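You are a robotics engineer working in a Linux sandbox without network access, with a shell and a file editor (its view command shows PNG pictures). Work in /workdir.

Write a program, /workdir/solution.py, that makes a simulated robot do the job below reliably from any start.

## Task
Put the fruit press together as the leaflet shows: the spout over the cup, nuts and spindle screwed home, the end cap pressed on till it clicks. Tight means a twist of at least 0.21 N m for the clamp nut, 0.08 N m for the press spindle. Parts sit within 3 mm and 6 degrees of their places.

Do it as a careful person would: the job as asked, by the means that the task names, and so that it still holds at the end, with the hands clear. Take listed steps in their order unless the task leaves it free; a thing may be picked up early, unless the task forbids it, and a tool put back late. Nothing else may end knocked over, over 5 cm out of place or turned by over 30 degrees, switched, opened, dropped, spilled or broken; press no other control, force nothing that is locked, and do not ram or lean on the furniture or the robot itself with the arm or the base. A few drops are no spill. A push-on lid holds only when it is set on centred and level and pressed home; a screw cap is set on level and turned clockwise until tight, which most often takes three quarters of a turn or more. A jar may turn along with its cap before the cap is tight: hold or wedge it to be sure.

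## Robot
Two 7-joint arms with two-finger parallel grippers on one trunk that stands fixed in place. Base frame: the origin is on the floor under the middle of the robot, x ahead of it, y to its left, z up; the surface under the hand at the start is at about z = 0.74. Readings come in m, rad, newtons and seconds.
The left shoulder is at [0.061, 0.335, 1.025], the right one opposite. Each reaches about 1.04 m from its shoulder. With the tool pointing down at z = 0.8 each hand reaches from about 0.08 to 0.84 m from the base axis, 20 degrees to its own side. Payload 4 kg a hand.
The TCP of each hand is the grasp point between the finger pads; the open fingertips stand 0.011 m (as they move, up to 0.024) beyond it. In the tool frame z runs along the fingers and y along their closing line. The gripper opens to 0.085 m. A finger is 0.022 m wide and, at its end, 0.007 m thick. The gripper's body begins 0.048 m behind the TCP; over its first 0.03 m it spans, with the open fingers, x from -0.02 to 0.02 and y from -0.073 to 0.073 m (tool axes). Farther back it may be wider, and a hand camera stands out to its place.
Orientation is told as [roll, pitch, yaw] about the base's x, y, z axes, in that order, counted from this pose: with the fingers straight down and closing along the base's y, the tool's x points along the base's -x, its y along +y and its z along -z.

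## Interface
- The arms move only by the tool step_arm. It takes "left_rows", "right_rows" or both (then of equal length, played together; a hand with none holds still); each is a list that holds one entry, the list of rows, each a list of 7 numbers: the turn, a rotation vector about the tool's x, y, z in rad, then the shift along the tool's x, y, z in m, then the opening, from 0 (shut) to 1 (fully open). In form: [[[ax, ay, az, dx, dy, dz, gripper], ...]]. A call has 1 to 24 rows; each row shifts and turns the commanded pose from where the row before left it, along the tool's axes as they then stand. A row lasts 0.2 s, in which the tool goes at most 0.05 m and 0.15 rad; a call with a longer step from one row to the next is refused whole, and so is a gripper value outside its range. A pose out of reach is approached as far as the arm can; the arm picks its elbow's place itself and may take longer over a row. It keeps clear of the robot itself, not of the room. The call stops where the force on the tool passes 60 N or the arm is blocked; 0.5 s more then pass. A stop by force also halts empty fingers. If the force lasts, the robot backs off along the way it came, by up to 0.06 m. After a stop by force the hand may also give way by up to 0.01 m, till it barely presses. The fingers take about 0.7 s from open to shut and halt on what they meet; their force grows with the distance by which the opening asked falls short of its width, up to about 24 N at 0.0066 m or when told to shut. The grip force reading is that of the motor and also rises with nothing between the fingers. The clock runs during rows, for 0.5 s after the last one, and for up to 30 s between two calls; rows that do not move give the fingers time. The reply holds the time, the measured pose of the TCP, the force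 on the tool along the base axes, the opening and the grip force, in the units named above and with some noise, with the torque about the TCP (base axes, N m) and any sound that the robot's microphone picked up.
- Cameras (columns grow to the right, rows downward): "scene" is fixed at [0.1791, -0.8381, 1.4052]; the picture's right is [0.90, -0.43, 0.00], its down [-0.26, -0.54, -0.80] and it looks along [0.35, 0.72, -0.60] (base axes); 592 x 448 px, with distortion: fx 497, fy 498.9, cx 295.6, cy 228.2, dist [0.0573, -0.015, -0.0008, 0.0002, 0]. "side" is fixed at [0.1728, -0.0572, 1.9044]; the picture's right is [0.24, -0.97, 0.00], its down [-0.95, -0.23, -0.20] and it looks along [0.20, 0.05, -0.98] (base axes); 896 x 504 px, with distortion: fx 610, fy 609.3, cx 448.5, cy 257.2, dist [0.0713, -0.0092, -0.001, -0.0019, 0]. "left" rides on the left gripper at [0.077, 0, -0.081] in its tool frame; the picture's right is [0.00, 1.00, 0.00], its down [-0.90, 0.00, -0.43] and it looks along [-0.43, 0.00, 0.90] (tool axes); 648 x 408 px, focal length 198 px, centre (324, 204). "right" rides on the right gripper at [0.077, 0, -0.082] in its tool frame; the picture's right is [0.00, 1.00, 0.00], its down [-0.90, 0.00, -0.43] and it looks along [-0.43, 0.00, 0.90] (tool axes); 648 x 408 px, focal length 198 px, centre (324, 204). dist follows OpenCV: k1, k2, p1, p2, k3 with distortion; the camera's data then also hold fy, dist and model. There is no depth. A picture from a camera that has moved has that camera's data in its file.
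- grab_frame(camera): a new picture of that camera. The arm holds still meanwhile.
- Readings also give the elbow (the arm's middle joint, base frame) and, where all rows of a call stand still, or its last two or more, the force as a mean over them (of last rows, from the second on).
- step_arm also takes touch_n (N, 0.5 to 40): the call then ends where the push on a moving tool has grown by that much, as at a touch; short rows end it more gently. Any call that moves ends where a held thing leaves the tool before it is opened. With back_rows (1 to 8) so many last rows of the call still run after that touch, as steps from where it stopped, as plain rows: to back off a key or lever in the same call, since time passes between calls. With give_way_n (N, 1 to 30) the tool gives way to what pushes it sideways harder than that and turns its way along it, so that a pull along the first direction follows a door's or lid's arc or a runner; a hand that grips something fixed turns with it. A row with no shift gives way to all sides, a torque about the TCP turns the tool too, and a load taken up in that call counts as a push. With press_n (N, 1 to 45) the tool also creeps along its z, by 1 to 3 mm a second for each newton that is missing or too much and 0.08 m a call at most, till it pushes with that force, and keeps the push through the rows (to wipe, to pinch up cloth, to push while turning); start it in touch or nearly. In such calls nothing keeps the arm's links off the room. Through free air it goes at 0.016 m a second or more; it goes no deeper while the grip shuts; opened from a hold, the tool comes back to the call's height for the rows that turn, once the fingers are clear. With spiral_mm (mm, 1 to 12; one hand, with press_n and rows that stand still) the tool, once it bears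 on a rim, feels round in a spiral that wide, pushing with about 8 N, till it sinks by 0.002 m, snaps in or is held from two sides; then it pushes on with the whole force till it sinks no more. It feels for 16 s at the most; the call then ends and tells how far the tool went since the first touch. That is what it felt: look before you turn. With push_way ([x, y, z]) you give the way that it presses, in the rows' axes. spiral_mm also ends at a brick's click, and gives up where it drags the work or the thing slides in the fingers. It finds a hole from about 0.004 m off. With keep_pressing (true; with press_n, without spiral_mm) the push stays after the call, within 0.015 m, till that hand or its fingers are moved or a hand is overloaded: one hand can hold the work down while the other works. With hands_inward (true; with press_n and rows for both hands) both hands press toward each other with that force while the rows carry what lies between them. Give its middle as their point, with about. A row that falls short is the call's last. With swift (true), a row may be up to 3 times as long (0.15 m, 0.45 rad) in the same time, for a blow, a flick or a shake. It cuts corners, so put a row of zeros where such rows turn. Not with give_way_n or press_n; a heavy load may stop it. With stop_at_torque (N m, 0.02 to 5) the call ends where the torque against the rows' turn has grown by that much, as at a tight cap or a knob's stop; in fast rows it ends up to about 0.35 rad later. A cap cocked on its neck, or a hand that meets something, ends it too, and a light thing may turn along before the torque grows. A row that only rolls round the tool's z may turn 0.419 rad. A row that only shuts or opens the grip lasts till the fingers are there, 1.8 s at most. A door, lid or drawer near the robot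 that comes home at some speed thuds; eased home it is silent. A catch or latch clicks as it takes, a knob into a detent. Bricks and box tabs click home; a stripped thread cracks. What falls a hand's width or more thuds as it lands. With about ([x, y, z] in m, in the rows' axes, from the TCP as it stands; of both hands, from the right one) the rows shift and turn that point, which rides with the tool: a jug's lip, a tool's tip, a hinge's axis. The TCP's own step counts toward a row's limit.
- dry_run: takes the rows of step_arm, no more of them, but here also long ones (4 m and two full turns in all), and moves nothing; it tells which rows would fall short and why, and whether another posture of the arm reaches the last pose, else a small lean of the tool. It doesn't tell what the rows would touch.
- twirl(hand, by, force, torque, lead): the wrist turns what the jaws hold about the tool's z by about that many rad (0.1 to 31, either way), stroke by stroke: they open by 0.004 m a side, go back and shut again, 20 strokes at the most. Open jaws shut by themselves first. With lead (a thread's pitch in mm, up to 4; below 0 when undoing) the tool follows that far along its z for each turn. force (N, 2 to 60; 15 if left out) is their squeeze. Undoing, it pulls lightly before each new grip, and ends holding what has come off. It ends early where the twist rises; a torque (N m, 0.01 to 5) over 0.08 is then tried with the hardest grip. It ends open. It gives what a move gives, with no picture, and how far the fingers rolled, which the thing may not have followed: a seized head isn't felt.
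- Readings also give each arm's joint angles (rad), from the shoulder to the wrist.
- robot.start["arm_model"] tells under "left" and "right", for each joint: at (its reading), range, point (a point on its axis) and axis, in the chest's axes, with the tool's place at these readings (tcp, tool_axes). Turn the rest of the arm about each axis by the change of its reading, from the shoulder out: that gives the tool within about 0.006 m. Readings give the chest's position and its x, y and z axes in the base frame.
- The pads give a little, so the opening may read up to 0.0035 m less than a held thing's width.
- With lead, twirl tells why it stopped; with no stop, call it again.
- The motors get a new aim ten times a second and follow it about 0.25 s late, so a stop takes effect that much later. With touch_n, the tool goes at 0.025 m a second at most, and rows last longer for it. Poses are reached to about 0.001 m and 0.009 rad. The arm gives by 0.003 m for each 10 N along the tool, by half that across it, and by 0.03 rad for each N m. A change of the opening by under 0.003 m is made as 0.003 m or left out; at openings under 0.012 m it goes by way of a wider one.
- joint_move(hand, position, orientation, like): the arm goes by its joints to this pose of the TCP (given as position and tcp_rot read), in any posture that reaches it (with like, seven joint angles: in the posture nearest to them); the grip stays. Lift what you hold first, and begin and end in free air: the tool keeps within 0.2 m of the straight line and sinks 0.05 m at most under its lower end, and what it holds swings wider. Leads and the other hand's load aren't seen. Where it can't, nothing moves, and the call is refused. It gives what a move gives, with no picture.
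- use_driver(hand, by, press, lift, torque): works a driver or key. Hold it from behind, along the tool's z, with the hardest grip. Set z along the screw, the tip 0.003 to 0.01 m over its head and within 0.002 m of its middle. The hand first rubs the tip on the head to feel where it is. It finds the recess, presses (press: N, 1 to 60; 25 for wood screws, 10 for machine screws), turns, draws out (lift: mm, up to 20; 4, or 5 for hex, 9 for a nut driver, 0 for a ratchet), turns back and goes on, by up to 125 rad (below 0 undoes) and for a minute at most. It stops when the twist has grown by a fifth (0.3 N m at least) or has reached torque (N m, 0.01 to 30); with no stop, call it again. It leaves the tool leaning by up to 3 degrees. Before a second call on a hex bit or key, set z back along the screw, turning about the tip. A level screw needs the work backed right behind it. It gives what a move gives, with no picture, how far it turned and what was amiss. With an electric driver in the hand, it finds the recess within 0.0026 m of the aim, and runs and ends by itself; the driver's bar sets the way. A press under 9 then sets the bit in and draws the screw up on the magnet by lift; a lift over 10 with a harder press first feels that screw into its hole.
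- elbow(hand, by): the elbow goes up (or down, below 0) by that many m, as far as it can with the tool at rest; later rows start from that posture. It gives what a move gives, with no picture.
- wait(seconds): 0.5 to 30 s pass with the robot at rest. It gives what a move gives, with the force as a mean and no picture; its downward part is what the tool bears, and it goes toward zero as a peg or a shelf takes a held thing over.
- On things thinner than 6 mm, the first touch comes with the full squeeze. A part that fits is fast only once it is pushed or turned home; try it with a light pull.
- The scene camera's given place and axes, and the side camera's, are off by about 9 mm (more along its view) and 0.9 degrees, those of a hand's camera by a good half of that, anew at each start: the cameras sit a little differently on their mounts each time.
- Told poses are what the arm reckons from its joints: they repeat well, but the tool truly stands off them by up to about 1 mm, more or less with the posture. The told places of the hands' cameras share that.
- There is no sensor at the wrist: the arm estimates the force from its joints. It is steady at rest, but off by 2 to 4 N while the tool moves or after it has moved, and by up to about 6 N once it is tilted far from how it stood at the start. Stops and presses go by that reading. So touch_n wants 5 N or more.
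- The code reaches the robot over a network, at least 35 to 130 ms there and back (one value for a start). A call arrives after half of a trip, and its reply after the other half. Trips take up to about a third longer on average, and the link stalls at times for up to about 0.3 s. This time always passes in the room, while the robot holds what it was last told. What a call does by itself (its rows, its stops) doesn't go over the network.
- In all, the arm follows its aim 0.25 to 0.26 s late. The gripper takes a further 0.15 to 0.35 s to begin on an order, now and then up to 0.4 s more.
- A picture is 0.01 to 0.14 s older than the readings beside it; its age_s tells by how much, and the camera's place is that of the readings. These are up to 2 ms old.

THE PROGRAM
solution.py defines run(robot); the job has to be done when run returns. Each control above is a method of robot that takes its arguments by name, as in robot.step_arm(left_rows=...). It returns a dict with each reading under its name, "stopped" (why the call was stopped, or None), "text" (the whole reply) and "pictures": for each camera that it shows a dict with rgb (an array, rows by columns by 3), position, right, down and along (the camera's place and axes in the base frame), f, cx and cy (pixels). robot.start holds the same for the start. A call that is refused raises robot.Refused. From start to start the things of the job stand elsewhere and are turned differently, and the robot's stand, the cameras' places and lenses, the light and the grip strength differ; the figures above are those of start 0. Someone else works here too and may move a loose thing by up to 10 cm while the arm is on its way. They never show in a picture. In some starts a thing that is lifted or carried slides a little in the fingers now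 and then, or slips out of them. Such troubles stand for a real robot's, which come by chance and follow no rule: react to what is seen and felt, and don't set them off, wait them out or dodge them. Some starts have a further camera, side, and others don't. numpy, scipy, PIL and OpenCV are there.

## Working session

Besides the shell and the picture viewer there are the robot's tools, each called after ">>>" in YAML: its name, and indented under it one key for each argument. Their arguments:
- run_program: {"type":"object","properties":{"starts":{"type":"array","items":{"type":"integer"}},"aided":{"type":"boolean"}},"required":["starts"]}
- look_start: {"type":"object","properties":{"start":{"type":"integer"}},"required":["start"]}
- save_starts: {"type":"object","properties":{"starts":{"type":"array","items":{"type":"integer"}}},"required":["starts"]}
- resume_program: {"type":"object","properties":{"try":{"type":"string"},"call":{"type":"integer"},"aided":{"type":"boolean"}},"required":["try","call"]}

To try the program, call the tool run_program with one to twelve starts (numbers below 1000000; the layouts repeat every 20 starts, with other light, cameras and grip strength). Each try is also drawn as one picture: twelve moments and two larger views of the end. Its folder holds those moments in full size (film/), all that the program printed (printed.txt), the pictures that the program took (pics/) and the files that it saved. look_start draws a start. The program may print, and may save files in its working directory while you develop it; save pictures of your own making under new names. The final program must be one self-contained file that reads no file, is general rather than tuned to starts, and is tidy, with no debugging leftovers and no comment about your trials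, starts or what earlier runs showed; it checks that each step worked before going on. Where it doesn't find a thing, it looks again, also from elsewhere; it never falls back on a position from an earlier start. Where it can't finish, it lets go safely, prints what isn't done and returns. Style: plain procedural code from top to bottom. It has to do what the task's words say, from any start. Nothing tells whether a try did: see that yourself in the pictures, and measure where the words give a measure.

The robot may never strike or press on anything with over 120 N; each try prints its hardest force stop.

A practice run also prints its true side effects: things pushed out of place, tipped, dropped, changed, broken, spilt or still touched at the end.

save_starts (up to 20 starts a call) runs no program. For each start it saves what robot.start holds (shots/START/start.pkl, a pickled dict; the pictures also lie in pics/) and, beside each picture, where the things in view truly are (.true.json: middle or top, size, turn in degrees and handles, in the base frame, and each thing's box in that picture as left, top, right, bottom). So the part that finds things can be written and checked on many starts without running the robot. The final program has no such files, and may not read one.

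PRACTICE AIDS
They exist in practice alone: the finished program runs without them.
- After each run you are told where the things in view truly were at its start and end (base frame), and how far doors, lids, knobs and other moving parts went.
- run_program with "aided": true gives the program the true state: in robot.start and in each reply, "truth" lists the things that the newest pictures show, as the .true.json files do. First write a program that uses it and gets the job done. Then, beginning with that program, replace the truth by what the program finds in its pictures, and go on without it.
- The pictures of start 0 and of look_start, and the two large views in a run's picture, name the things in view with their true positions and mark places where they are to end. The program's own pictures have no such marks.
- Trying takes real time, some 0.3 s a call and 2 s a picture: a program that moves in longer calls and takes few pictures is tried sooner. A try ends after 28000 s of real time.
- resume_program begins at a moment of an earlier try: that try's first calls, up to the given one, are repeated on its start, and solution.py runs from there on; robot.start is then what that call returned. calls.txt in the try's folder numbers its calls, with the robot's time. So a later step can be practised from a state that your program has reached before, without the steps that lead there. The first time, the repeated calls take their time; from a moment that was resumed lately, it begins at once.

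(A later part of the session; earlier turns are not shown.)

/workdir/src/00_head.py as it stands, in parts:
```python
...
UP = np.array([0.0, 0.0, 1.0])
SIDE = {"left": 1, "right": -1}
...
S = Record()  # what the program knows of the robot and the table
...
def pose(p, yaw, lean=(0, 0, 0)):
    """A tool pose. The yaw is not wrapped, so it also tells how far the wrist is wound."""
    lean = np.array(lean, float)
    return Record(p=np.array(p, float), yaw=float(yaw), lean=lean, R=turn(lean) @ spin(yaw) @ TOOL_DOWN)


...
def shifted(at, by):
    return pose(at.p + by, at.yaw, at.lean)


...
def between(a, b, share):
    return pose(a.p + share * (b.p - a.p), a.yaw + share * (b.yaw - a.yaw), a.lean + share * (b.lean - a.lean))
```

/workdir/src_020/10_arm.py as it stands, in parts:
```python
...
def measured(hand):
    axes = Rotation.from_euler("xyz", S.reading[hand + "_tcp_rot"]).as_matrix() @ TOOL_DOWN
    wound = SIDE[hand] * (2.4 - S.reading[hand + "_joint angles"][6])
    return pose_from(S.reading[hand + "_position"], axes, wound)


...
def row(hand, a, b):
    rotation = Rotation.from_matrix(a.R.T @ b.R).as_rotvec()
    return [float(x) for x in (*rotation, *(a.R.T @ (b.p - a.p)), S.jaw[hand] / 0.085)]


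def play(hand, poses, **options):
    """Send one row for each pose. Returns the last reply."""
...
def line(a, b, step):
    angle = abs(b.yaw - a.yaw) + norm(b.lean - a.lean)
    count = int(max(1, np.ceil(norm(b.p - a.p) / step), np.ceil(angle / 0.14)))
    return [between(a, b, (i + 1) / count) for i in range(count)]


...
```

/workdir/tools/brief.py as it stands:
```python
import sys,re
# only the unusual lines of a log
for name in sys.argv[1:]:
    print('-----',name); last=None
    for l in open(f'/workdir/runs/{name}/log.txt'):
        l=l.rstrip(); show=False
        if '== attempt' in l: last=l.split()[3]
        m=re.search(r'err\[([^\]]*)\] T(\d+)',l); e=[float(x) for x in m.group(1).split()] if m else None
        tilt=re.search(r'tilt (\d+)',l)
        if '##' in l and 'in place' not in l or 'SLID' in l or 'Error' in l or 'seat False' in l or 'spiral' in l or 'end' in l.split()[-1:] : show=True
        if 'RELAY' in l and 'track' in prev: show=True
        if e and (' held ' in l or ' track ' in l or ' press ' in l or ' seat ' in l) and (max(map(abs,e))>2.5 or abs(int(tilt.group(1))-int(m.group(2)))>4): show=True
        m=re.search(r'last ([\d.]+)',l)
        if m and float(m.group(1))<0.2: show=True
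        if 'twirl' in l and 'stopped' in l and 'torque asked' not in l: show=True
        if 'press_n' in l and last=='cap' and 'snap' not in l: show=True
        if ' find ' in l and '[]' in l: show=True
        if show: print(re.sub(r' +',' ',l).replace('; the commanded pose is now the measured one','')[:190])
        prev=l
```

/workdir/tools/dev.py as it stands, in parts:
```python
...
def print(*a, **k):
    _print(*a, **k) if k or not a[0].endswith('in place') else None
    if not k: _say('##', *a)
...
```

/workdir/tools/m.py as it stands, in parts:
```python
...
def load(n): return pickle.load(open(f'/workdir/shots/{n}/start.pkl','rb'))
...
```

```bash
cd /workdir && cat src/50_search.py src/30_calibrate.py
```

```text
# ---------------------------------------------------------------- searching the table

def survey_stack(views, low, high):
    """For each height over this patch of table, the edges and the colours that the pictures agree on."""
    size = np.ceil((np.array(high) - low) / CELL).astype(int)
    edges, tones = np.zeros((LAYERS, *size, 3), np.float32), np.zeros((LAYERS // 3, *size, 3), np.float32)
    for view in views:
        plan = from_above(view)
        weight = plan.valid / (1 + np.sum(plan.slopes ** 2, 2)) ** 3 / (view.c[2] - S.table) ** 2
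        weight = weight[..., None].astype(np.float32)
        fields = np.dstack([edge_field(plan.tone, plan.valid, 0.9) * weight, weight]), plan.tone * weight
        for k in range(LAYERS):
            drop = view.c[2] - S.table - k * LAYER
            if drop < 0.05:
                break
            scale, corner = CELL / drop * PLAN_FOCUS, ((low - view.c[:2]) / drop - plan.slopes[0, 0]) * PLAN_FOCUS
            for layers, field in zip((edges, tones), fields):
                if k < len(layers):
                    layers[k] += cv2.warpAffine(field, np.array([[scale, 0, corner[1]], [0, scale, corner[0]]]),
                                                tuple(size[::-1]), flags=cv2.INTER_LINEAR | cv2.WARP_INVERSE_MAP)
    tones /= edges[:len(tones), ..., 2:] + 1e-6
    odd, greyer = [], []
    for tone in tones:
        ground = (cv2.medianBlur((tone * 200).clip(0, 255).astype(np.uint8), 45) / 200).astype(np.float32)
        change = ground - tone
        odd.append(np.minimum(1, 2 * norm(change) + 6 * abs(change[..., 0] - change[..., 2])))
        greyer.append(np.clip(2 * change.mean(2) + 4 * (hues(ground)[1] - hues(tone)[1]), 0, 1))
    return Record(low=np.array(low), tones=tones, odd=odd, greyer=greyer,
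                  edges=np.moveaxis(edges[..., :2] / (edges[..., 2:] + 0.5), 3, 1).copy())


def hues(tone):
    """The lightness, warmth and greenness of these colours."""
    red, green, blue = np.moveaxis(tone, -1, 0)
    light = (red + green + blue) / 3 + 1e-4
    return light, (red - blue) / light, (green - (red + blue) / 2) / light


def astray(kind):
    """Whether a thing of this kind has been dropped, moved or set down, so that it may lie anyhow."""
    return bool(S.lost) and S.lost.kind == kind


def tumbles(kind, count):
    """The axes of a thing in each way that it may rest after a fall, pointing in so many directions."""
    return [turn(np.radians(tilt) * heading(2 * PI * k / count))
            for tilt in TUMBLES.get(kind, ()) for k in range(count if tilt < 180 else 1)]


def rests(kind, lying):
    """The ways a thing can rest on the table or a board: on its side, or else upright or leaning on a board's edge."""
    shape, floors = SHAPES[kind], (0, BOARD_THICKNESS) + (PLATE_THICKNESS,) * astray(kind)
    if lying:
        ways = [(turn(PI / 2 * heading(a)), floor) for a in np.arange(40) * PI / 20 for floor in floors]
    elif kind == "board":
        ways = [(spin(yaw), 0) for yaw in np.arange(75) * PI / 150]
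    elif kind == "base":
        ways = [(spin(yaw), 0) for yaw in np.arange(100) * PI / 50]
    elif kind == "yoke":
        ways = [(spin(yaw), floor) for yaw in np.arange(72) * PI / 72 for floor in floors]
    else:
        tilts = np.arcsin((BOARD_THICKNESS / shape.radius / np.array([1.1, 1.8])).clip(0, 0.8))
        ways = [(axes, floor) for axes in [np.eye(3)] + tumbles(kind, 16) * astray(kind) for floor in floors]
        ways += [(turn(tilt * heading(a)), 0) for tilt in tilts for a in np.arange(8) * PI / 4
                 if shape.height < 2 * shape.radius + MM]
    return [part_at(kind, [0, 0, S.table + floor - (shape.skin @ axes[2]).min()], axes) for axes, floor in ways]


def edge_taps(way, stack):
    """Two sets of (image, offset, weight) that add up how well edges of either direction fit a thing resting so."""
    points, along = outline(way.shape, way.R[2])
    points, along = points @ way.R.T + way.p - UP * S.table, along @ way.R.T
    layers = np.round(points[:, 2] / LAYER).clip(0).astype(int)
    lengthwise = abs(unit(along[:, :2]) @ unit(way.R[:2, 0])) > 0.7
    for group in (lengthwise, ~lengthwise):
        keep = np.flatnonzero(group & (layers < LAYERS) & (norm(along[:, :2]) > 0.5))
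        keep = keep[np.linspace(0, len(keep) - 1, min(len(keep), 24)).astype(int)]
        yield [(image, points[n], -weight / (len(keep) + 3))
               for n in keep for image, weight in zip(stack.edges[layers[n]], doubled(unit(along[n, 1::-1])))]


def blot_taps(way, stack):
    """The same for a thing on its side, whose glints drown its edges: it stands out, and the ground beside it doesn't."""
    images = stack.greyer if way.kind == "spindle" else stack.odd
    image = images[min(int((way.p[2] - S.table) / LAYER), len(images) - 1)]
    axis, across = way.R[:, 2], np.cross(UP, way.R[:, 2])
    heights = np.linspace(0.05, 0.95, 10) * way.shape.height
    radii = [norm(way.shape.skin[abs(way.shape.skin[:, 2] - h) < 2 * MM, :2]).max() for h in heights]
    for side in (1, -1):
        taps = [(image, h * axis + side * offset * across, weight / 10) for h, r in zip(heights, radii)
                for offset, weight in ((0.6 * r, 1), (r + 5 * MM, -0.6))]
        yield taps + [(image, axis * (way.shape.height / 2 + side * (way.shape.height / 2 + 6 * MM)), -0.15)]


def guesses(kind, stack, lying, allowed, count):
    """The allowed places that look most like this thing."""
    ways, margin = rests(kind, lying), int((SHAPES[kind].radius + SHAPES[kind].height) / CELL) + 10
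    rows, columns = allowed.shape
    best, which = np.zeros((rows, columns), np.float32), np.zeros((rows, columns), int)
    for n, way in enumerate(ways):
        score, centre = 1, middle_of(way) * [1, 1, 0]
        for taps in (blot_taps if lying else edge_taps)(way, stack):
            total = np.zeros((rows + 2 * margin, columns + 2 * margin), np.float32)
            for image, offset, weight in taps:
                i, j = margin - np.round((offset - centre)[:2] / CELL).astype(int)
                patch = total[i:i + rows, j:j + columns]
                cv2.scaleAdd(image, float(weight), patch, patch)
            score = score * total[margin:-margin, margin:-margin].clip(0)
        which[score > best] = n
        best = np.maximum(best, score)
    peaks = np.argwhere((best == cv2.dilate(best, np.ones((9, 9)))) & (best > 0) & allowed)
    found = []
    for i, j in peaks[np.argsort(-best[tuple(peaks.T)])[:count]]:
        way = ways[which[i, j]]
        place = np.append(stack.low + CELL * np.array([i, j]) - middle_of(way)[:2], 0)
        found.append(part_at(kind, way.p + place, way.R))
        found[-1].score = np.sqrt(best[i, j])
    return found


def right_colour(part, views):
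    """Whether the part's upper side has the lightness, warmth and greenness of its kind."""
    skin = skin_of(part)
    skin = skin[np.linspace(0, len(skin) - 1, 300).astype(int)]
    inward = skin + 1.5 * MM * unit(middle_of(part) - skin) * [1, 1, 0]
    tones = [np.zeros((0, 3))]
    for view in views:
        sight = unit(view.c - skin) * 2 * MM
        behind = buried(part.shape, (skin[:, None] + sight[:, None] * np.arange(1, 20)[:, None] - part.p) @ part.R / MM)
        tones.append(sample(view.tone, project(view, inward)[None])[0][shown(view, skin) & ~behind.any(1)])
    light, warm, green = hues(np.median(np.vstack(tones + [np.ones((1, 3))]), 0))
    _, darkest, lightest, warmth, greenness = LOOKS[part.kind]
    return darkest < light < lightest and warmth[0] < warm < warmth[1] and greenness[0] < green < greenness[1]


def nearest_views(views, point, count=7):
    return sorted((v for v in views if shown(v, point)), key=lambda v: norm((v.c - point) * [1, 1, 0.7]))[:count]


def floor_under(points):
    """The height of the table, a board or the press's plate under each point."""
    height = np.full(points.shape[:-1], S.table)
    for board in S.boards:
        height[abs((points - board.p) @ board.R[:, :2]).max(-1) < BOARD_SIDE / 2] = S.table + BOARD_THICKNESS
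    if S.base:
        on_plate = np.all(abs((points - S.base.p) @ S.base.R[:, :2] - PLATE_MIDDLE) < PLATE_SIDES / 2, -1)
        height[on_plate] = S.table + PLATE_THICKNESS
    return height


def turned_to(part, axes):
    """The part with these axes, its middle where it was."""
    return part_at(part.kind, middle_of(part) - axes[:, 2] * part.shape.height / 2, axes)


def grounded(part):
    """The part moved up or down till it just touches the table, a board or the plate."""
    skin = skin_of(part)
    return part_at(part.kind, part.p + UP * (floor_under(skin) - skin[:, 2]).max(), part.R)


def laid_flat(part, tilts=None):
    """The part at the nearest tilt at which it can rest, on the surface under it if that is close, and whether it is."""
    tilt = min(tilts or np.radians([0, *TUMBLES.get(part.kind, ())]), key=lambda tilt: abs(tilt - tilt_of(part)))
    flat = turned_to(part, turn(tilt * unit(lean_of(part.R[:, 2]))) @ spin(yaw_of(part.R)))
    floor = S.table if part.kind in ("board", "base") else floor_under(middle_of(part)[None])[0]
    gap = skin_of(flat)[:, 2].min() - floor - MM * (part.kind == "spindle" and tilt == 0)
    if abs(gap) < 0.007:
        flat.p[2] -= gap
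    return flat, abs(gap) < 0.007


def checked(part):
    """The part with its score cut for each millimetre, from the second on, that it would reach into a board or the table."""
    skin = skin_of(part)
    for depth in np.array([1.5, 2.5, 3.5]) * MM * (part.kind not in ("board", "base")):
        if depth and np.any(floor_under(skin[:, None] + depth * heading(np.arange(4) * PI / 2)).min(1) > skin[:, 2] + depth):
            part.score *= 0.93
    return part


def refit(part, views):
    """Fit a loose part; it is taken to rest flat unless the pictures clearly say otherwise."""
    turns = part.kind in KEYED or np.sin(tilt_of(part)) > 0.6
    loose = fit(part, views, [1, 1, 0.3, *[0.2 if on_side(part) else 1] * 2, turns])
    flat, resting = laid_flat(loose)
    flat = fit(flat, views, [1, 1, 0 if resting else 0.3, 0, 0, turns])
    return flat if checked(flat).score > 0.9 * checked(loose).score else loose


def leanings(part):
    """The ways in which a thing that reaches over a board's edge may lean on it."""
    skin = skin_of(part)
    over = floor_under(skin) > S.table
    if part.kind in ("board", "base") or not 0 < over.mean() < 0.8:
        return []
    hinge = unit(np.cross(UP, skin[~over].mean(0) - skin[over].mean(0)))
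    tilts = np.arcsin((BOARD_THICKNESS / part.shape.radius / np.array([1.1, 1.4, 2])).clip(0, 0.8))
    return [grounded(turned_to(part, turn(tilt * hinge) @ spin(yaw_of(part.R)))) for tilt in tilts]


def settle(guess, views):
    """Fit a part from a rough guess, which doesn't tell which way a spout points or which end is which."""
    if guess.kind == "tray":
        tray = fit(guess, views, [1, 1, 0.3, 1, 1, 0])
        guess = max((fit(part_at("tray", tray.p, tray.R @ spin(yaw)), views[:4], [0, 0, 0, 0, 0, 0.3], edges_of=spout_in)
                     for yaw in np.arange(30) * PI / 15), key=score_of)
    part = refit(guess, views)
    ways = [end_for_end(guess)] if on_side(guess) else leanings(part)
    if 0.3 < tilt_of(part) < 1 and part.kind not in KEYED:
        ways.append(grounded(turned_to(part, np.eye(3))))
    if astray(part.kind) and part.kind in TUMBLES and skin_of(part)[:, 2].min() < S.table + 0.03:
        tried = [fit(grounded(turned_to(part, axes)), views[:4], [1, 1, 0.1, 0, 0, 1])
                 for axes in [np.eye(3)] + tumbles(part.kind, 10)]
        ways += sorted(tried, key=score_of)[-4:]
    return max([part] + [refit(way, views) for way in ways], key=score_of)


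def end_for_end(part):
    return part_at(part.kind, 2 * middle_of(part) - part.p, part.R * [1, -1, -1])


def spout_in(view, tray):
    points, along = edges_in(view, tray)
    keep = (points - tray.p) @ tray.R[:, 1] < -0.057
    return points[keep], along[keep]


def score_of(part):
    return part.score


def footprint(part):
    return cv2.convexHull(skin_of(part)[:, :2].astype(np.float32))[:, 0]


def paint(mask, low, polygon, value):
    cv2.fillConvexPoly(mask, np.round((polygon - low) / CELL)[:, ::-1].astype(np.int32), value)


def find(kind, count, views, stack, others):
    """Up to so many things of this kind in the stack's patch of table, apart from the others."""
    allowed, found = np.zeros(stack.odd[0].shape, np.uint8), []
    paint(allowed, stack.low, S.table_top, 1)
    paint(allowed, stack.low, S.behind_leaflet, 0)
    for lying in (False, True)[:1 + (kind in TUMBLES)]:
        for other in others + found + S.fixtures[:lying or kind != "spindle"]:
            paint(allowed, stack.low, footprint(other), 0)
        candidates = []
        for guess in guesses(kind, stack, lying, allowed > 0, count + (6 if lying else 3)):
            near = nearest_views(views, middle_of(guess))
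            part = settle(guess, near)
            if right_colour(part, near):
                candidates.append(part)
        for part in sorted(candidates, key=score_of, reverse=True):
            apart = all(norm(middle_of(part) - middle_of(other)) > max(1.4 * part.shape.radius, 0.6 * part.shape.height)
                        for other in found)
            if apart and len(found) < count and part.score > LOOKS[kind][0] * (0.7 if lying else 1):
                found.append(part)
        if len(found) == count:
            break
    return found


def map_table(stack):
    """Outline the table top: the largest patch that is white, wooden or green."""
    light, warm, green = hues(stack.tones[0])
    top = (light > 0.84) & (abs(warm) < 0.08) | (light > 0.66) & (abs(warm - 0.33) < 0.15) | (green > 0.1)
    top = cv2.morphologyEx(top.astype(np.uint8), cv2.MORPH_OPEN, np.ones((9, 9)))
    outlines = cv2.findContours(top, cv2.RETR_EXTERNAL, cv2.CHAIN_APPROX_SIMPLE)[0]
    S.table_top = cv2.convexHull(max(outlines, key=cv2.contourArea))[:, 0, ::-1] * CELL + stack.low


def map_leaflet(cloud):
    """The leaflet is the large sloping plane among the points that the pictures agree on."""
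    cloud = cloud[(cloud[:, 2] > S.table + 0.03) & (cloud[:, 2] < S.table + 0.32)]
    trios = cloud[np.random.default_rng(0).integers(len(cloud), size=(600, 3))]
    normals = unit(np.cross(trios[:, 1] - trios[:, 0], trios[:, 2] - trios[:, 0]))
    near = abs(np.sum((cloud[:, None] - trios[:, 0]) * normals, 2)) < 4 * MM
    sheet = cloud[near[:, (near.sum(0) * (abs(normals[:, 2]) < 0.85) * (norm(normals) > 0.5)).argmax()]]
    centre = sheet.mean(0)
    normal = np.linalg.svd(sheet - centre, full_matrices=False)[2][2]
    across = unit(np.cross(UP, normal))
    slope = np.cross(normal, across)
    left, right = np.percentile((sheet - centre) @ across, [0.5, 99.5]) + [-0.017, 0.017]
    foot = (S.table - centre[2]) / slope[2]
    top = max(((sheet - centre) @ slope).max() + 0.03, foot + LEAFLET_HEIGHT)
    u, v = np.meshgrid(np.linspace(left, right, 45), np.linspace(foot, top, 32))
    S.leaflet = (centre + u[..., None] * across + v[..., None] * slope).reshape(-1, 3)
    S.behind_leaflet = np.array([centre + u * across + v * slope for u, v in (
        (left, foot), (right, foot), (right, top + 0.3), (left, top + 0.3))])[:, :2]


def find_fixtures(views):
    """The stand and the pegs. Where the stand shows tells which board has them and how it is turned."""
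    def stand_score(fixtures):
        return fit(fixtures[0], nearest_views(views, middle_of(fixtures[0])), [0.1, 0.1, 0, 0, 0, 0]).score

    return max(([part_at(kind, board.p + board.R @ spin(yaw) @ place * MM, np.eye(3)) for kind, place in FIXTURES]
                for board in S.boards for yaw in np.arange(4) * PI / 2), key=stand_score, default=[])


def find_all(views, stack, wanted, known):
    found = []
    for kind in LOOKS:
        if kind in wanted:
            found += find(kind, wanted.count(kind), views, stack, known + found)
    return found


# ---------------------------------------------------------------- calibration

def from_above(view):
    """The picture as a camera in the same place would take it looking straight down, x down and y to the right."""
    middle = np.round(PLAN_FOCUS * 0.4 * view.C[:2, 2]) - PLAN_SIZE / 2
    slopes = (np.stack(np.mgrid[:PLAN_SIZE, :PLAN_SIZE], -1) + middle) / PLAN_FOCUS
    points = view.c + 0.3 * np.dstack([slopes, -np.ones(slopes.shape[:2])])
    pixels = project(view, points).astype(np.float32)
    return Record(tone=cv2.remap(view.tone, pixels, None, cv2.INTER_CUBIC), valid=shown(view, points),
                  pixels=pixels, slopes=slopes)


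def features(view):
    plan = from_above(view)
    grey = (plan.tone.mean(2) ** 2 * 190).clip(0, 255).astype(np.uint8)
    sift = cv2.SIFT_create(1500, contrastThreshold=0.02, enable_precise_upscale=True)
    keys, codes = sift.detectAndCompute(grey, cv2.erode(plan.valid.astype(np.uint8), np.ones((9, 9))))
    return sample(plan.pixels, np.array([[key.pt for key in keys] + [(0, 0)]]))[0, :-1], codes


def matches(views):
    found, pairs = [features(view) for view in views], []
    for i, j in zip(*np.triu_indices(len(views), 1)):
        if norm(views[i].c - views[j].c) > 0.04 and min(len(found[i][0]), len(found[j][0])) > 5:
            good = [a for a, b in cv2.BFMatcher().knnMatch(found[i][1], found[j][1], k=2)
                    if a.distance < 0.7 * b.distance]
            if len(good) > 5:
                pairs.append((views[i], views[j], found[i][0][[a.queryIdx for a in good]],
                              found[j][0][[a.trainIdx for a in good]]))
    return pairs


def ray_misses(a, b, in_a, in_b):
    """By how many pixels the rays of matched features miss each other."""
    stride = unit(b.c - a.c)
    across_a, across_b = np.cross(stride, rays(a, in_a)), np.cross(stride, rays(b, in_b))
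    return a.f * np.sum(across_a * rays(b, in_b), 1) / np.hypot(norm(across_a), norm(across_b))


def find_pads(views):
    """A corner of each finger pad, in space and in the picture, from pictures with the same opening."""
    view = views[0]
    edges = edge_field(np.mean([v.tone for v in views], 0), view.clear > 0)
    corners, pixels = [], []
    for side in (1, -1):
        path = np.array([(8.7, 7.5, 0), (8.7, 0, 0), (-10.5, 0.3, 0), (-11, 0.3, -20)]) * MM
        path = (path + [0, view.width / 2, tip_reach(view.width)]) * [1, side, 1]
        at, across = picture_normals(view, *path_points(view.p + path @ view.R.T, 1.2 * MM))
        shift = np.zeros(2)
        for step in (0.7, 0.05):
            shifts = shift + step * np.stack(np.mgrid[-45:46, -45:46], -1).reshape(-1, 2)
            shift = shifts[np.sum(sample(edges, at + shifts[:, None]) * doubled(across), (1, 2)).argmax()]
        corners.append(view.p + view.R @ path[1])
        pixels.append(project(view, corners[-1]) + shift)
    return np.array(corners), np.array(pixels)


def calibrate(hand, views, pairs):
    """Find how the camera sits on the hand, from features seen from several places and from the finger pads."""
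    def misses(seat, corners, pixels):
        for view in views:
            seat_camera(view, seat)
        one, other = project(views[0], corners) - pixels
        near = np.tile(np.append(one + other, one - other) / 4, 200)
        return np.concatenate([ray_misses(*pair) for pair in pairs] + [near, seat * 20])

    for scale in (5, 1.5, 0.4):
        S.seat[hand] = least_squares(misses, S.seat[hand], args=find_pads(views), loss="cauchy", f_scale=scale, x_scale=MM).x


def triangulate(a, b, in_a, in_b):
    """The points in space that two pictures agree on."""
    ray_a, ray_b = rays(a, in_a), rays(b, in_b)
    across = np.cross(ray_a, ray_b)
    depth = np.sum(np.cross(b.c - a.c, ray_b) * across, 1) / (norm(across) ** 2 + 1e-12)
    good = (abs(ray_misses(a, b, in_a, in_b)) < 0.6) & (norm(across) > 0.15) & (depth > 0.1) & (depth < 0.7)
    return (a.c + depth[:, None] * ray_a)[good]
```

```bash
cd /workdir && cat tools/lab.py tools/l.sh tools/b.sh tools/ed.py; ls tools; cat tools/hooks.py 2>/dev/null | head -150
```

```text
# ---- drop lab
class _Done(Exception): pass
_act, _rng = [None], np.random.default_rng(1)
_line_up, _set_down, _choose = line_up, set_down, choose_move
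def _dropped(hand):
    S.lost, S.held = carried(measured(hand), S.held), None
    S.troubled = True
def _tip_out(hand, lean_for):
    pts = obstacles(); best = None
    for room, spot in free_spots(0.04, pts)[:8]:
        for yaw in np.arange(12) * PI / 6:
            for sign in (1, -1):
                at = pose(spot + 0.02 * UP, yaw); at = unwound(hand, pose_from(at.p, at.R @ turn([0, sign * lean_for, 0]), yaw))
                tilt = tilt_of(carried(at, S.held)); at = at_height(at, safe_height(hand, at, pts, 0.003))
                c = strain(hand, at, 0.06) + 100 * (at.p[2] - spot[2]) - 10 * tilt - 50 * room
                if c < np.inf and (best is None or c < best[0]): best = c, at
    travel(hand, best[1]); _say('LAB release', _vs(carried(measured(hand), S.held))); set_jaw(hand, S.grip.width + 0.015); _dropped(hand)
def line_up(hand, goal):
    a = _act[0]
    if a is None: return _line_up(hand, goal)
    _say('LAB in hand', _vs(carried(check_hold(hand), S.held)), '->', a)
    if a in ('side', 'over'):
        _tip_out(hand, 1.25)
        if a == 'over': _act[0] = 'over2'; raise Trouble('lab side')
    elif a == 'fall':
        at = S.aim[hand]; top = at_height(at, at.p[2] + 0.09); go(hand, top)
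        way = unit((np.array([0.45, -0.2 if at.p[1] < 0.1 else 0.35, 0]) - at.p) * [1, 1, 0])
        play(hand, [shifted(top, way * 0.01)]); S.jaw[hand] = min(0.085, S.grip.width + 0.03)
        play(hand, [shifted(top, way * (0.01 + 0.03 * k) + UP * 0.015 * k) for k in range(1, 5)]); _dropped(hand)
    elif a == 'end':
        S.troubled = True
    else:
        at = pose(S.base.p + S.base.R @ np.array(a) * MM, goal.at.yaw); travel(hand, viewpoint(hand, at)); set_jaw(hand, S.grip.width + 0.015); _dropped(hand)
    raise _Done
def choose_move(part, step):
    if _act[0] != 'over2' or tilt_of(part) < 1.2: return _choose(part, step)
    pts = obstacles(part); ms = [Record(hand=h, part=part, grip=g, at=tool_for(h, part, g.held), opening=g.width + 0.02) for g in grips_for(part, False) for h in SIDE if abs(abs(g.pitch) - PI / 2) < 0.01 and g.style[3:5] == (0, 0)]
    m = min(ms, key=lambda m: strain(m.hand, m.at, 0.06) + crowding(m.at, [m.opening], pts)); m.goal = Record(seat=None, at=m.at); use(m.hand); return m
def set_down(hand, goal):
    if _act[0] != 'over2' or abs(S.grip.pitch) < 1.5: return _set_down(hand, goal)
    _tip_out(hand, 1.2); raise _Done
def _lab():
    for kind, a in _LAB:
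        same = sorted((p for p in S.loose if p.kind == kind), key=tilt_of)
        for p in same[0 if astray(kind) else 1:]:
            if not (astray(kind) and norm(p.p - S.lost.p) < 0.02): p.kind = 'spare'
        step = next(s for s in STEPS if s.kind == kind); _act[0] = a; _say('## LAB', kind, a)
        try:
            persist(kind, 7, attempt, step); _say('## LAB FAILED', kind, a)
        except _Done:
            pass
def build(): _lab()
#!/bin/bash
cd /workdir; tools/b.sh $2; cat tools/lab.py >> solution.py; echo "_LAB = $1" >> solution.py
#!/bin/bash
# b.sh [state file]: dev build
cd /workdir; cat src/*.py tools/dev.py > solution.py
[ -n "$1" ] && echo "_RESUME = '/workdir/runs/$1'" >> solution.py
python -m pyflakes solution.py 2>/dev/null | head; python -c "import ast;ast.parse(open('solution.py').read())"
def sub(p,a,b,n=1):
    p='/workdir/src/'+[f for f in __import__('os').listdir('/workdir/src') if f.startswith(str(p))][0]
    s=open(p).read(); assert s.count(a)>=1,(p,a); assert n==0 or s.count(a)==n,(p,a,s.count(a)); open(p,'w').write(s.replace(a,b))
def between(p,a,b,new):
    p='/workdir/src/'+[f for f in __import__('os').listdir('/workdir/src') if f.startswith(str(p))][0]
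    s=open(p).read(); i=s.index(a); j=s.index(b,i) if b else len(s); open(p,'w').write(s[:i]+new+s[j:])
b.sh
ba.py
brief.py
dev.py
ed.py
exp.py
explore_lib.py
fk.py
geo.py
l.sh
lab.py
lg.sh
lib.py
m.py
sheet.py
show.py
```

```bash
cd /workdir && python tools/brief.py 021_start36 | tail -50 | cut -c1-220
```

```text
[302|27] ## cup: the left arm fell short of its goal
[305|27] ## cup: the left arm fell short of its goal
[307|27] ## cup: the left arm fell short of its goal
[310|27] ## cup: the left arm fell short of its goal
[312|27] ## cup: the left arm fell short of its goal
[312|27] ## LAB FAILED cup over
[312|27] ## LAB cup fall
[314|27] ## cup: the left arm fell short of its goal
[317|27] ## cup: the left arm fell short of its goal
[319|27] ## cup: the left arm fell short of its goal
[322|27] ## cup: the left arm fell short of its goal
[324|27] ## cup: the left arm fell short of its goal
[327|27] ## cup: the left arm fell short of its goal
[329|27] ## cup: the left arm fell short of its goal
[329|27] ## LAB FAILED cup fall
[329|27] ## LAB cup end
[332|27] ## cup: the left arm fell short of its goal
[334|27] ## cup: the left arm fell short of its goal
[337|27] ## cup: the left arm fell short of its goal
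[339|27] ## cup: the left arm fell short of its goal
[342|27] ## cup: the left arm fell short of its goal
[344|27] ## cup: the left arm fell short of its goal
[346|27] ## cup: the left arm fell short of its goal
[346|27] ## LAB FAILED cup end
[346|27] ## LAB plunger side
[349|27] ## plunger: the left arm fell short of its goal
[352|27] ## plunger: the left arm fell short of its goal
[354|27] ## plunger: the left arm fell short of its goal
[356|27] ## plunger: the left arm fell short of its goal
[359|27] ## plunger: the left arm fell short of its goal
[361|27] ## plunger: the left arm fell short of its goal
[364|27] ## plunger: the left arm fell short of its goal
[364|27] ## LAB FAILED plunger side
[364|27] ## LAB plunger end
[366|27] ## plunger: the left arm fell short of its goal
[369|27] ## plunger: the left arm fell short of its goal
[371|27] ## plunger: the left arm fell short of its goal
[374|27] ## plunger: the left arm fell short of its goal
[376|27] ## plunger: the left arm fell short of its goal
[379|27] ## plunger: the left arm fell short of its goal
[381|27] ## plunger: the left arm fell short of its goal
[381|27] ## LAB FAILED plunger end
[384|27] ## hands: the left arm fell short of its goal
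[386|27] ## hands: the left arm fell short of its goal
[389|27] ## hands: the left arm fell short of its goal
[391|27] ## hands: the left arm fell short of its goal
[394|27] ## hands: the left arm fell short of its goal
[394|27] ## The hands could not be taken clear.
[394|27] ## Not done: cup, tray, basket, strainer, plunger, sleeve, sleeve, yoke, washer, washer, nut, nut, spindle, wheel, cap
[394|27] end
```

```bash
cd /workdir && cat tools/dev.py; grep -n "fell short" runs/021_start36/log.txt | head -2; n=$(grep -n "fell short" runs/021_start36/log.txt | head -1 | cut -d: -f1); sed -n "$((n-14)),$((n+12))p" runs/021_start36/log.txt | cut -c1-420
```

```text
# ---- development hooks
import pickle as _pk, time as _tm, traceback as _tb
np.set_printoptions(suppress=True, precision=1, linewidth=200)
_views, _file, _truth, _t0 = [], open('log.txt', 'w'), [], _tm.time()
_NAMES = {'press base':'base','juice cup':'cup','juice tray':'tray','press basket':'basket','strainer disc':'strainer','plunger':'plunger','yoke bar':'yoke','hand wheel':'wheel','spacer sleeve':'sleeve','thick washer':'washer','press spindle':'spindle','end cap':'cap','clamp nut':'nut'}
def _say(*a): print(f"[{S.reading['t']:.0f}|{len(_views) - 1}]", *a, file=_file, flush=True)
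_print = print
def print(*a, **k):
    _print(*a, **k) if k or not a[0].endswith('in place') else None
    if not k: _say('##', *a)
def _plain(x):
    if isinstance(x, Record): return {'__rec': {k: _plain(v) for k, v in vars(x).items() if k not in ('shape', 'robot', 'reading', 'move', 'hold_view')}}
    if isinstance(x, dict): return {k: _plain(v) for k, v in x.items()}
    if isinstance(x, (list, tuple)): return type(x)(_plain(v) for v in x)
    return x.copy() if isinstance(x, np.ndarray) else x
def _rich(x):
    if isinstance(x, dict) and '__rec' in x:
        r = Record(**{k: _rich(v) for k, v in x['__rec'].items()})
        if hasattr(r, 'kind') and hasattr(r, 'R'): r.shape = SHAPES[r.kind]
        return r
    if isinstance(x, dict): return {k: _rich(v) for k, v in x.items()}
    if isinstance(x, (list, tuple)): return type(x)(_rich(v) for v in x)
    return x
def _vs(part):
    c = [t for t in _truth if _NAMES.get(t['name']) == part.kind]
    s = f"{part.kind}@{part.p * 1e3} tilt {np.degrees(tilt_of(part)):.0f} s{part.score:.2f}"
    if not c: return s
    mid = lambda t: np.array(t['centre']) + spin(np.radians(t['yaw'])) @ [0, {'base': 0.03, 'tray': 0.014}.get(part.kind, 0), 0]
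    t = min(c, key=lambda t: norm(mid(t) - middle_of(part)))
    return s + f" err{(middle_of(part) - mid(t)) * 1e3} T{t['tilt']}" + (f" dyaw{np.degrees(wrap(yaw_of(part.R) - np.radians(t['yaw']), PI)):.1f}" if part.kind in KEYED else '')
def _wrap(name, after=None, before=None):
    f = globals()[name]
    def g(*a, **k):
        if before: before(*a, **k)
        r = f(*a, **k)
        if after: after(r, *a, **k)
        return r
    globals()[name] = g
def _cmd(r, name, **a):
    if name == 'grab_frame':
        _truth[:] = r.get('truth', []); h = a['camera']; pic = dict(r['pictures'][h]); pic['rgb'] = cv2.imencode('.png', pic['rgb'])[1]
        _views.append(dict(hand=h, picture=pic, position=S.reading[h + '_position'], width=jaw_width(h), t=S.reading['t'], truth=list(_truth), tag=[f.name for f in _tb.extract_stack() if f.name in ('survey', 'take', 'check_seat', 'line_up', 'set_down', 'search_near', 'recover', 'attempt', 'screw_home')][-1:],
                           state=_plain({k: getattr(S, k) for k in ('base', 'mounted', 'held', 'loose', 'boards', 'seat', 'fixtures', 'lost')})))
    elif name == 'twirl' or 'press_n' in a or r.get('heard') or (r['stopped'] and 'as much as was asked' not in r['stopped']):
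        h = a.get('hand') or ('left' if 'left_rows' in a else 'right')
        extra = [l[:230] for l in r['text'].split('\n') if not l.startswith(('left_', 'right_', 'chest', 't:')) and 'joints allow' not in l]
        _say('  ', name, {k: v for k, v in a.items() if k in ('press_n', 'spiral_mm', 'by')}, np.array(r[h + '_position']) * 1e3, 'F', r[h + '_ft_force'], 'Tz', r[h + '_torque'][2], 'w', r[h + '_gripper_width'], extra)
_wrap('command', _cmd)
def _move(m, part, step):
    g = m.grip; _say('plan', _vs(part), m.hand, 'seat' if m.goal.seat else f'RELAY {m.goal.at.p * 1e3}', f"c{m.cost:.1f} lean{np.degrees(norm(m.at.lean)):.0f}/{np.degrees(norm(m.goal.at.lean)):.0f} yaw{np.degrees(m.at.yaw):.0f}/{np.degrees(m.goal.at.yaw):.0f} st{g.number},{np.degrees(g.pitch):.0f},{g.style[3]*1e3:.0f},{g.style[4]*1e3:.0f} o{(m.opening-g.width)*1e3:.0f}")
_wrap('choose_move', _move)
_wrap('track', lambda r, part, views, *a: _say('  track', _vs(part), f'last {fit(part, views[-1:], [0.1, 0.1, 0, 0, 0, 0], 1.5 * MM).score:.2f}'))
_wrap('track_press', lambda r, views: _say('  press', _vs(S.base)))
_wrap('track_held', lambda view, hand: _say('  held', _vs(carried(view, S.held)), 'off', (S.held.p - S.grip.held.p) * 1e3, f'w{view.width * 1e3:.1f}'))
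_wrap('has_slid', lambda r, *a: r and _say('  SLID'))
_wrap('feel_down', lambda r, hand, goal, step: _say(f'  feel left {r * 1e3:.1f}', 'xy', (measured(hand).p - goal.p)[:2] * 1e3, 'F', S.reading[hand + '_ft_force'], 'stop' if S.reading['stopped'] else ''))
_wrap('check_seat', lambda r, hand, part, seat: _say('  seat', r, _vs(part), 'miss', (part.p - carried(S.base, seat).p) * 1e3))
_wrap('find', lambda r, kind, *a: _say('  find', kind, [_vs(p) for p in r]) if S.base else None)
def _state(step):
    _pk.dump(_plain(S), open(f"state_{S.reading['t']:.1f}.pkl", 'wb')); _say(f"== attempt {step.kind} t={S.reading['t']:.2f} real {_tm.time() - _t0:.0f}")
_wrap('attempt', None, _state)
_screw, _seat = screw_home, check_seat
def screw_home(hand, at, step): return True if _QUICK and step.kind == 'nut' else _screw(hand, at, step)
def check_seat(hand, part, seat): return True if _QUICK and part.kind == 'nut' else _seat(hand, part, seat)
_run = run
def run(robot):
    try:
        if _RESUME:
            vars(S).update(vars(_rich(_pk.load(open(_RESUME, 'rb'))))); S.robot, S.reading, S.move = robot, robot.start, None
            if not hasattr(S, 'fixtures'): S.fixtures = [p for p in S.loose if p.kind == 'stand']; S.loose = [p for p in S.loose if p.kind != 'stand']
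            build(); persist("hands", 5, clear_hands)
        else:
            _run(robot)
    except Exception:
        _say(_tb.format_exc()); _print(_tb.format_exc()[-600:])
    _say('end'); _pk.dump(_views, open('views.pkl', 'wb'))
_RESUME = None
_QUICK = True
24:[142|27] ## cap: the left arm fell short of its goal
25:[145|27] ## cap: the left arm fell short of its goal
[82|21]   find cap ['cap@[ 357.5 -212.   750. ] tilt 0 s0.56 err[-0.5 -0.   0. ] T0']
[82|21]   find sleeve ['sleeve@[ 442.5 -175.7  750. ] tilt 0 s0.59 err[-0.5 -0.7  0. ] T0', 'sleeve@[368.8 -55.3 750. ] tilt 0 s0.56 err[-0.2 -0.3  0. ] T0']
[82|21]   find spindle ['spindle@[ 437.7 -215.1  751. ] tilt 0 s0.34 err[-0.3 -0.1  0.5] T0']
[82|21] ## LAB cap side
[82|21] == attempt cap t=81.50 real 100
[82|21] plan cap@[ 357.5 -212.   750. ] tilt 0 s0.56 err[-0.5 -0.   0. ] T0 left seat c0.0 lean0/0 yaw120/153 st0,0,0,0 o21
[124|23]   track cap@[ 358.1 -212.1  750. ] tilt 0 s0.56 err[ 0.1 -0.1  0. ] T0 last 0.59
[124|23] plan cap@[ 358.1 -212.1  750. ] tilt 0 s0.56 err[ 0.1 -0.1  0. ] T0 left seat c0.0 lean0/0 yaw135/153 st0,0,0,0 o21
[127|24]   track cap@[ 358.1 -212.1  750. ] tilt 0 s0.56 err[ 0.1 -0.1  0. ] T0 last 0.61
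[130|24]   feel left 0.5 xy [-0.2 -0.4] F [-0.5, 0.4, 2.4] 
[131|25]   track cap@[ 357.9 -211.8  750. ] tilt 0 s0.56 err[-0.1  0.2  0. ] T0 last 0.62
[133|26]   held cap@[ 357.2 -211.9  749. ] tilt 0 s0.00 err[-0.9  0.1 -1. ] T0 off [-1.   0.1  0.4] w17.9
[135|27]   held cap@[ 357.6 -211.8  765. ] tilt 0 s0.00 err[-0.5  0.2 -1. ] T0 off [-1.   0.1  0.4] w17.9
[135|27] LAB in hand cap@[ 357.6 -211.8  765. ] tilt 0 s0.00 err[-0.5  0.2 -1. ] T0 -> side
[142|27] ## cap: the left arm fell short of its goal
[145|27] ## cap: the left arm fell short of its goal
[147|27] ## cap: the left arm fell short of its goal
[150|27] ## cap: the left arm fell short of its goal
[152|27] ## cap: the left arm fell short of its goal
[154|27] ## cap: the left arm fell short of its goal
[157|27] ## cap: the left arm fell short of its goal
[157|27] ## LAB FAILED cap side
[157|27] ## LAB cap over
[159|27] ## cap: the left arm fell short of its goal
[162|27] ## cap: the left arm fell short of its goal
[164|27] ## cap: the left arm fell short of its goal
[167|27] ## cap: the left arm fell short of its goal
```

```bash
cd /workdir && python - <<'E'
import pickle
s=pickle.load(open('shots/0/start.pkl','rb'))
for h in ('left','right'):
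    m=s['arm_model'][h]
    print(h, {k:v for k,v in m.items() if k!='joints'} if isinstance(m,dict) else '')
    for j in (m['joints'] if isinstance(m,dict) and 'joints' in m else m): print(j)
E
```

```text
left {'at': [0.24138, 0.34924, -0.392, 1.39347, 0.13212, 1.42646, 2.50978], 'range': [[-3.05433, 3.05433], [-2.19911, 2.19911], [-3.05433, 3.05433], [0.03491, 2.53073], [-3.05433, 3.05433], [-2.04204, 2.04204], [-3.05433, 3.05433]], 'point': [[0.06, 0.33, -0.1284], [0.0613, 0.3352, 0.0], [0.1327, 0.3242, 0.1977], [0.199, 0.3018, 0.3962], [0.3618, 0.175, 0.3667], [0.4463, 0.113, 0.3513], [0.4459, 0.1129, 0.1838]], 'axis': [[0.0, 0.0, -1.0], [0.239, 0.971, 0.0], [0.3322, -0.0818, 0.9396], [0.5694, 0.8116, -0.1307], [0.7987, -0.5838, -0.1456], [0.5901, 0.8073, -0.0004], [-0.0016, 0.0007, -1.0]], 'slides': [False, False, False, False, False, False, False], 'tcp': [0.4457, 0.113, 0.0418], 'tool_axes': [[-1.0, -0.0006, 0.0016], [-0.0006, 1.0, 0.0007], [-0.0016, 0.0007, -1.0]]}
at
range
point
axis
slides
tcp
tool_axes
right {'at': [-0.8971, 0.61977, -1.58441, 1.58057, 0.61994, 1.57062, 2.45219], 'range': [[-3.05433, 3.05433], [-2.19911, 2.19911], [-3.05433, 3.05433], [0.03491, 2.53073], [-3.05433, 3.05433], [-2.04204, 2.04204], [-3.05433, 3.05433]], 'point': [[0.06, -0.33, -0.1284], [0.0558, -0.3334, 0.0], [0.1271, -0.4328, 0.1712], [0.2, -0.5243, 0.3462], [0.3574, -0.3876, 0.3499], [0.439, -0.32, 0.3499], [0.4389, -0.3199, 0.1824]], 'axis': [[0.0, 0.0, 1.0], [0.7815, 0.6239, 0.0], [-0.3624, 0.454, -0.814], [-0.5184, 0.6277, 0.5808], [-0.771, -0.6368, 0.0], [-0.6368, 0.771, -0.0002], [-0.0002, 0.0001, 1.0]], 'slides': [False, False, False, False, False, False, False], 'tcp': [0.4389, -0.3199, 0.0404], 'tool_axes': [[-1.0, -0.001, -0.0002], [-0.001, 1.0, -0.0001], [0.0002,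 -0.0001, -1.0]]}
at
range
point
axis
slides
tcp
tool_axes
```

```bash
cd /workdir && ls runs/021_start36 | head -30; grep -n "" runs/021_start36/calls.txt | sed -n '75,110p' | cut -c1-300
```

```text
calls.txt
film
film.png
log.txt
pics
printed.txt
solution.py
state_81.5.pkl
views.pkl
75:75 133.1 s grab_frame
76:76 134.4 s step_arm
77:77 135.4 s step_arm
78:78 135.5 s grab_frame
79:79 142.1 s step_arm
80:80 142.9 s step_arm
81:81 143.8 s step_arm
82:82 144.6 s step_arm
83:83 145.4 s step_arm
84:84 146.2 s step_arm
85:85 147.1 s step_arm
86:86 147.9 s step_arm
87:87 148.7 s step_arm
88:88 149.5 s step_arm
89:89 150.3 s step_arm
90:90 151.2 s step_arm
91:91 152.0 s step_arm
92:92 152.8 s step_arm
93:93 153.6 s step_arm
94:94 154.4 s step_arm
95:95 155.2 s step_arm
96:96 156.1 s step_arm
97:97 156.9 s step_arm
98:98 157.7 s step_arm
99:99 158.5 s step_arm
100:100 159.4 s step_arm
101:101 160.2 s step_arm
102:102 161.0 s step_arm
103:103 161.8 s step_arm
104:104 162.7 s step_arm
105:105 163.5 s step_arm
106:106 164.3 s step_arm
107:107 165.1 s step_arm
108:108 165.9 s step_arm
109:109 166.7 s step_arm
110:110 167.6 s step_arm
```

```bash
cd /workdir && cat src/00_head.py src/10_arm.py > solution.py && cat >> solution.py <<'E'

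def run(robot):
    S.robot, S.reading = robot, robot.start
    S.clicked=False
    S.aim = {hand: measured(hand) for hand in SIDE}
    S.jaw = {'left': 0.0, 'right': 0.085}
    h='left'
    print(robot.start['text'][:1500])
    at=S.aim[h]; print(at.p, at.yaw, at.lean, at.R[:,2])
    def dry(name, *goals):
        corners = [S.aim[h], *goals]
        poses = corners[:1] + [between(a, b, (i + 1) / 6) for a, b in zip(corners, corners[1:]) for i in range(6)]
        rows = [row(h, a, b) for a, b in zip(poses, poses[1:])]
        print(name, robot.dry_run(left_rows=[rows])['text'][:600])
    dry('up', shifted(at, 0.1*UP))
    dry('back', shifted(at, -0.1*at.R[:,2]))
    dry('unlean', pose(at.p+0.1*UP, at.yaw))
    dry('unlean half', pose(at.p+0.1*UP, at.yaw, at.lean/2))
    r=play(h, line(at, shifted(at, 0.05*UP), 0.02)); print(r['text'][:900])
    at=S.aim[h]=measured(h)
    r=play(h, line(at, pose(at.p+0.15*UP, at.yaw), 0.02)); print(r['text'][:900])
E
```

```text
(no output)
```

>>> resume_program:
  try: "021_start36"
  call: 81

```text
start 36: the program ran to its end; ended at 147 s after 6 calls; force stops 0; side effects: fp cap is still touched; picture: runs/022_start36/film.png
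truly, at the start (base frame, m): press base middle [0.412, 0.083, 0.837], turned -87.0 degrees; juice cup middle [0.418, -0.291, 0.768], turned -28.0 degrees; juice tray middle [0.513, 0.525, 0.761], turned 36.0 degrees; press basket middle [0.485, 0.307, 0.777], turned -35.0 degrees; strainer disc middle [0.274, 0.291, 0.76], turned 116.0 degrees; plunger middle [0.304, 0.454, 0.785], turned 90.0 degrees; yoke bar middle [0.51, -0.19, 0.758], turned -90.0 degrees; hand wheel middle [0.325, -0.291, 0.756], turned -9.0 degrees; spacer sleeve middle [0.369, -0.055, 0.78], turned -11.0 degrees; thick washer middle [0.236, -0.286, 0.744], turned -37.0 degrees; spacer sleeve middle [0.443, -0.175, 0.78], turned -98.0 degrees; thick washer middle [0.352, -0.166, 0.754], turned -74.0 degrees; press spindle middle [0.438, -0.215, 0.787], turned 90.0 degrees; end cap middle [0.358, -0.212, 0.759], turned 90.0 degrees; clamp nut middle [0.27, 0.096, 0.749], turned 171.0 degrees; clamp nut middle [0.229, -0.004, 0.749], turned 87.0 degrees
truly, at the end (base frame, m): press base middle [0.412, 0.083, 0.837], turned -87.0 degrees; juice cup middle [0.418, -0.291, 0.768], turned -28.0 degrees; juice tray middle [0.513, 0.525, 0.761], turned 36.0 degrees; press basket middle [0.485, 0.307, 0.777], turned -35.0 degrees; strainer disc middle [0.274, 0.291, 0.76], turned 116.0 degrees; plunger middle [0.304, 0.454, 0.785], turned 90.0 degrees; yoke bar middle [0.51, -0.19, 0.758], turned -90.0 degrees; hand wheel middle [0.325, -0.291, 0.756], turned -9.0 degrees; spacer sleeve middle [0.369, -0.055, 0.78], turned -11.0 degrees; thick washer middle [0.236, -0.286, 0.744], turned -37.0 degrees; spacer sleeve middle [0.443, -0.175, 0.78], turned -98.0 degrees; thick washer middle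 [0.352, -0.166, 0.754], turned -74.0 degrees; press spindle middle [0.438, -0.215, 0.787], turned 90.0 degrees; end cap middle [0.329, -0.139, 0.936], turned 141.0 degrees; clamp nut middle [0.27, 0.096, 0.749], turned 171.0 degrees; clamp nut middle [0.229, -0.004, 0.749], turned 87.0 degrees
[0.1329, -0.4069, 1.432]
left joints allow a turn about the tool's z of: [5.236, -0.698]
chest position: [0.0001, 0.0001, 1.025]
chest axes: [[1.0, 0.0, 0.0], [0.0, 1.0, 0.0], [0.0, 0.0, 1.0]]
[ 0.3283 -0.1395  0.8044] 3.250591641408306 [ 0.42351428 -0.74209278  0.        ] [ 0.65503605  0.37383077 -0.6566417 ]
up left hand would fall short: row 1, 2, 3, 4, 5, 6 (row 1: the arm would meet the other arm; short by 0.017 m and 0.0 rad; another posture of the arm reaches the last pose)
back left hand would fall short: row 1, 2, 3, 4, 5, 6 (row 1: the arm would meet the other arm; short by 0.017 m and 0.0 rad; no clear posture reaches the last pose from here; it does with the tool turned by [-0.087, -0.157, -0.192] rad about the base axes)
unlean every row is in reach
unlean half every row is in reach
t: 145.1
left_position: [0.3283, -0.1395, 0.8043]
left_tcp_rot: [-0.429, 0.764, 3.076]
left_ft_force: [-0.5, -1.1, 0.3]
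left_torque: [-0.04, 0.14, -0.09]
left_gripper_width: 0.0179
left_gripper_force: 34.2
left_joint angles: [1.026, 1.312, -0.991, 1.274, 1.506, 1.888, -2.253]
left_elbow: [0.2771, -0.013, 1.138]
left hand out of reach, approached as far as the arm can: row 1 (row 1: the arm would meet the other arm; short by 0.017 m and 0.0 rad)
right_position: [0.3606, -0.6197, 1.0799]
right_tcp_rot: [-0.002, -0.002, -1.571]
right_ft_force: [0.6, 2.3, -0.3]
right_torque: [-0.2, 0.29, 0.08]
right_gripper_width: 0.0851
right_gripper_force: 0.0
right_joint angles: [-0.757, 0.255, 0.014, 1.452, -0.002, 1.436, 2.342]
right_elbow: [0.1329, -0.4069, 1.432]
left joints allow a turn about the tool's z of: [5.236, -0.698]
chest position: [0.0001, 0.0001, 1.025]
chest axes: [[1.0, 0.0, 0.0], [0.0, 
t: 147.4
left_position: [0.3291, -0.1389, 0.9545]
left_tcp_rot: [0.003, 0.003, -3.035]
left_ft_force: [1.2, 0.4, 0.8]
left_torque: [-0.02, 0.31, 0.04]
left_gripper_width: 0.0179
left_gripper_force: 34.3
left_joint angles: [0.492, 1.007, -1.386, 1.267, 0.984, 1.578, -1.815]
left_elbow: [0.3749, 0.1731, 1.2551]
right_position: [0.3607, -0.6196, 1.0799]
right_tcp_rot: [-0.002, -0.002, -1.571]
right_ft_force: [0.8, 2.2, -0.3]
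right_torque: [-0.18, 0.31, 0.09]
right_gripper_width: 0.0851
right_gripper_force: 0.1
right_joint angles: [-0.757, 0.255, 0.014, 1.452, -0.002, 1.436, 2.342]
right_elbow: [0.1329, -0.4069, 1.432]
left joints allow a turn about the tool's z of: [5.061, -2.618]
chest position: [0.0001, 0.0001, 1.025]
chest axes: [[1.0, 0.0, 0.0], [0.0, 1.0, 0.0], [0.0, 0.0, 1.0]]
```

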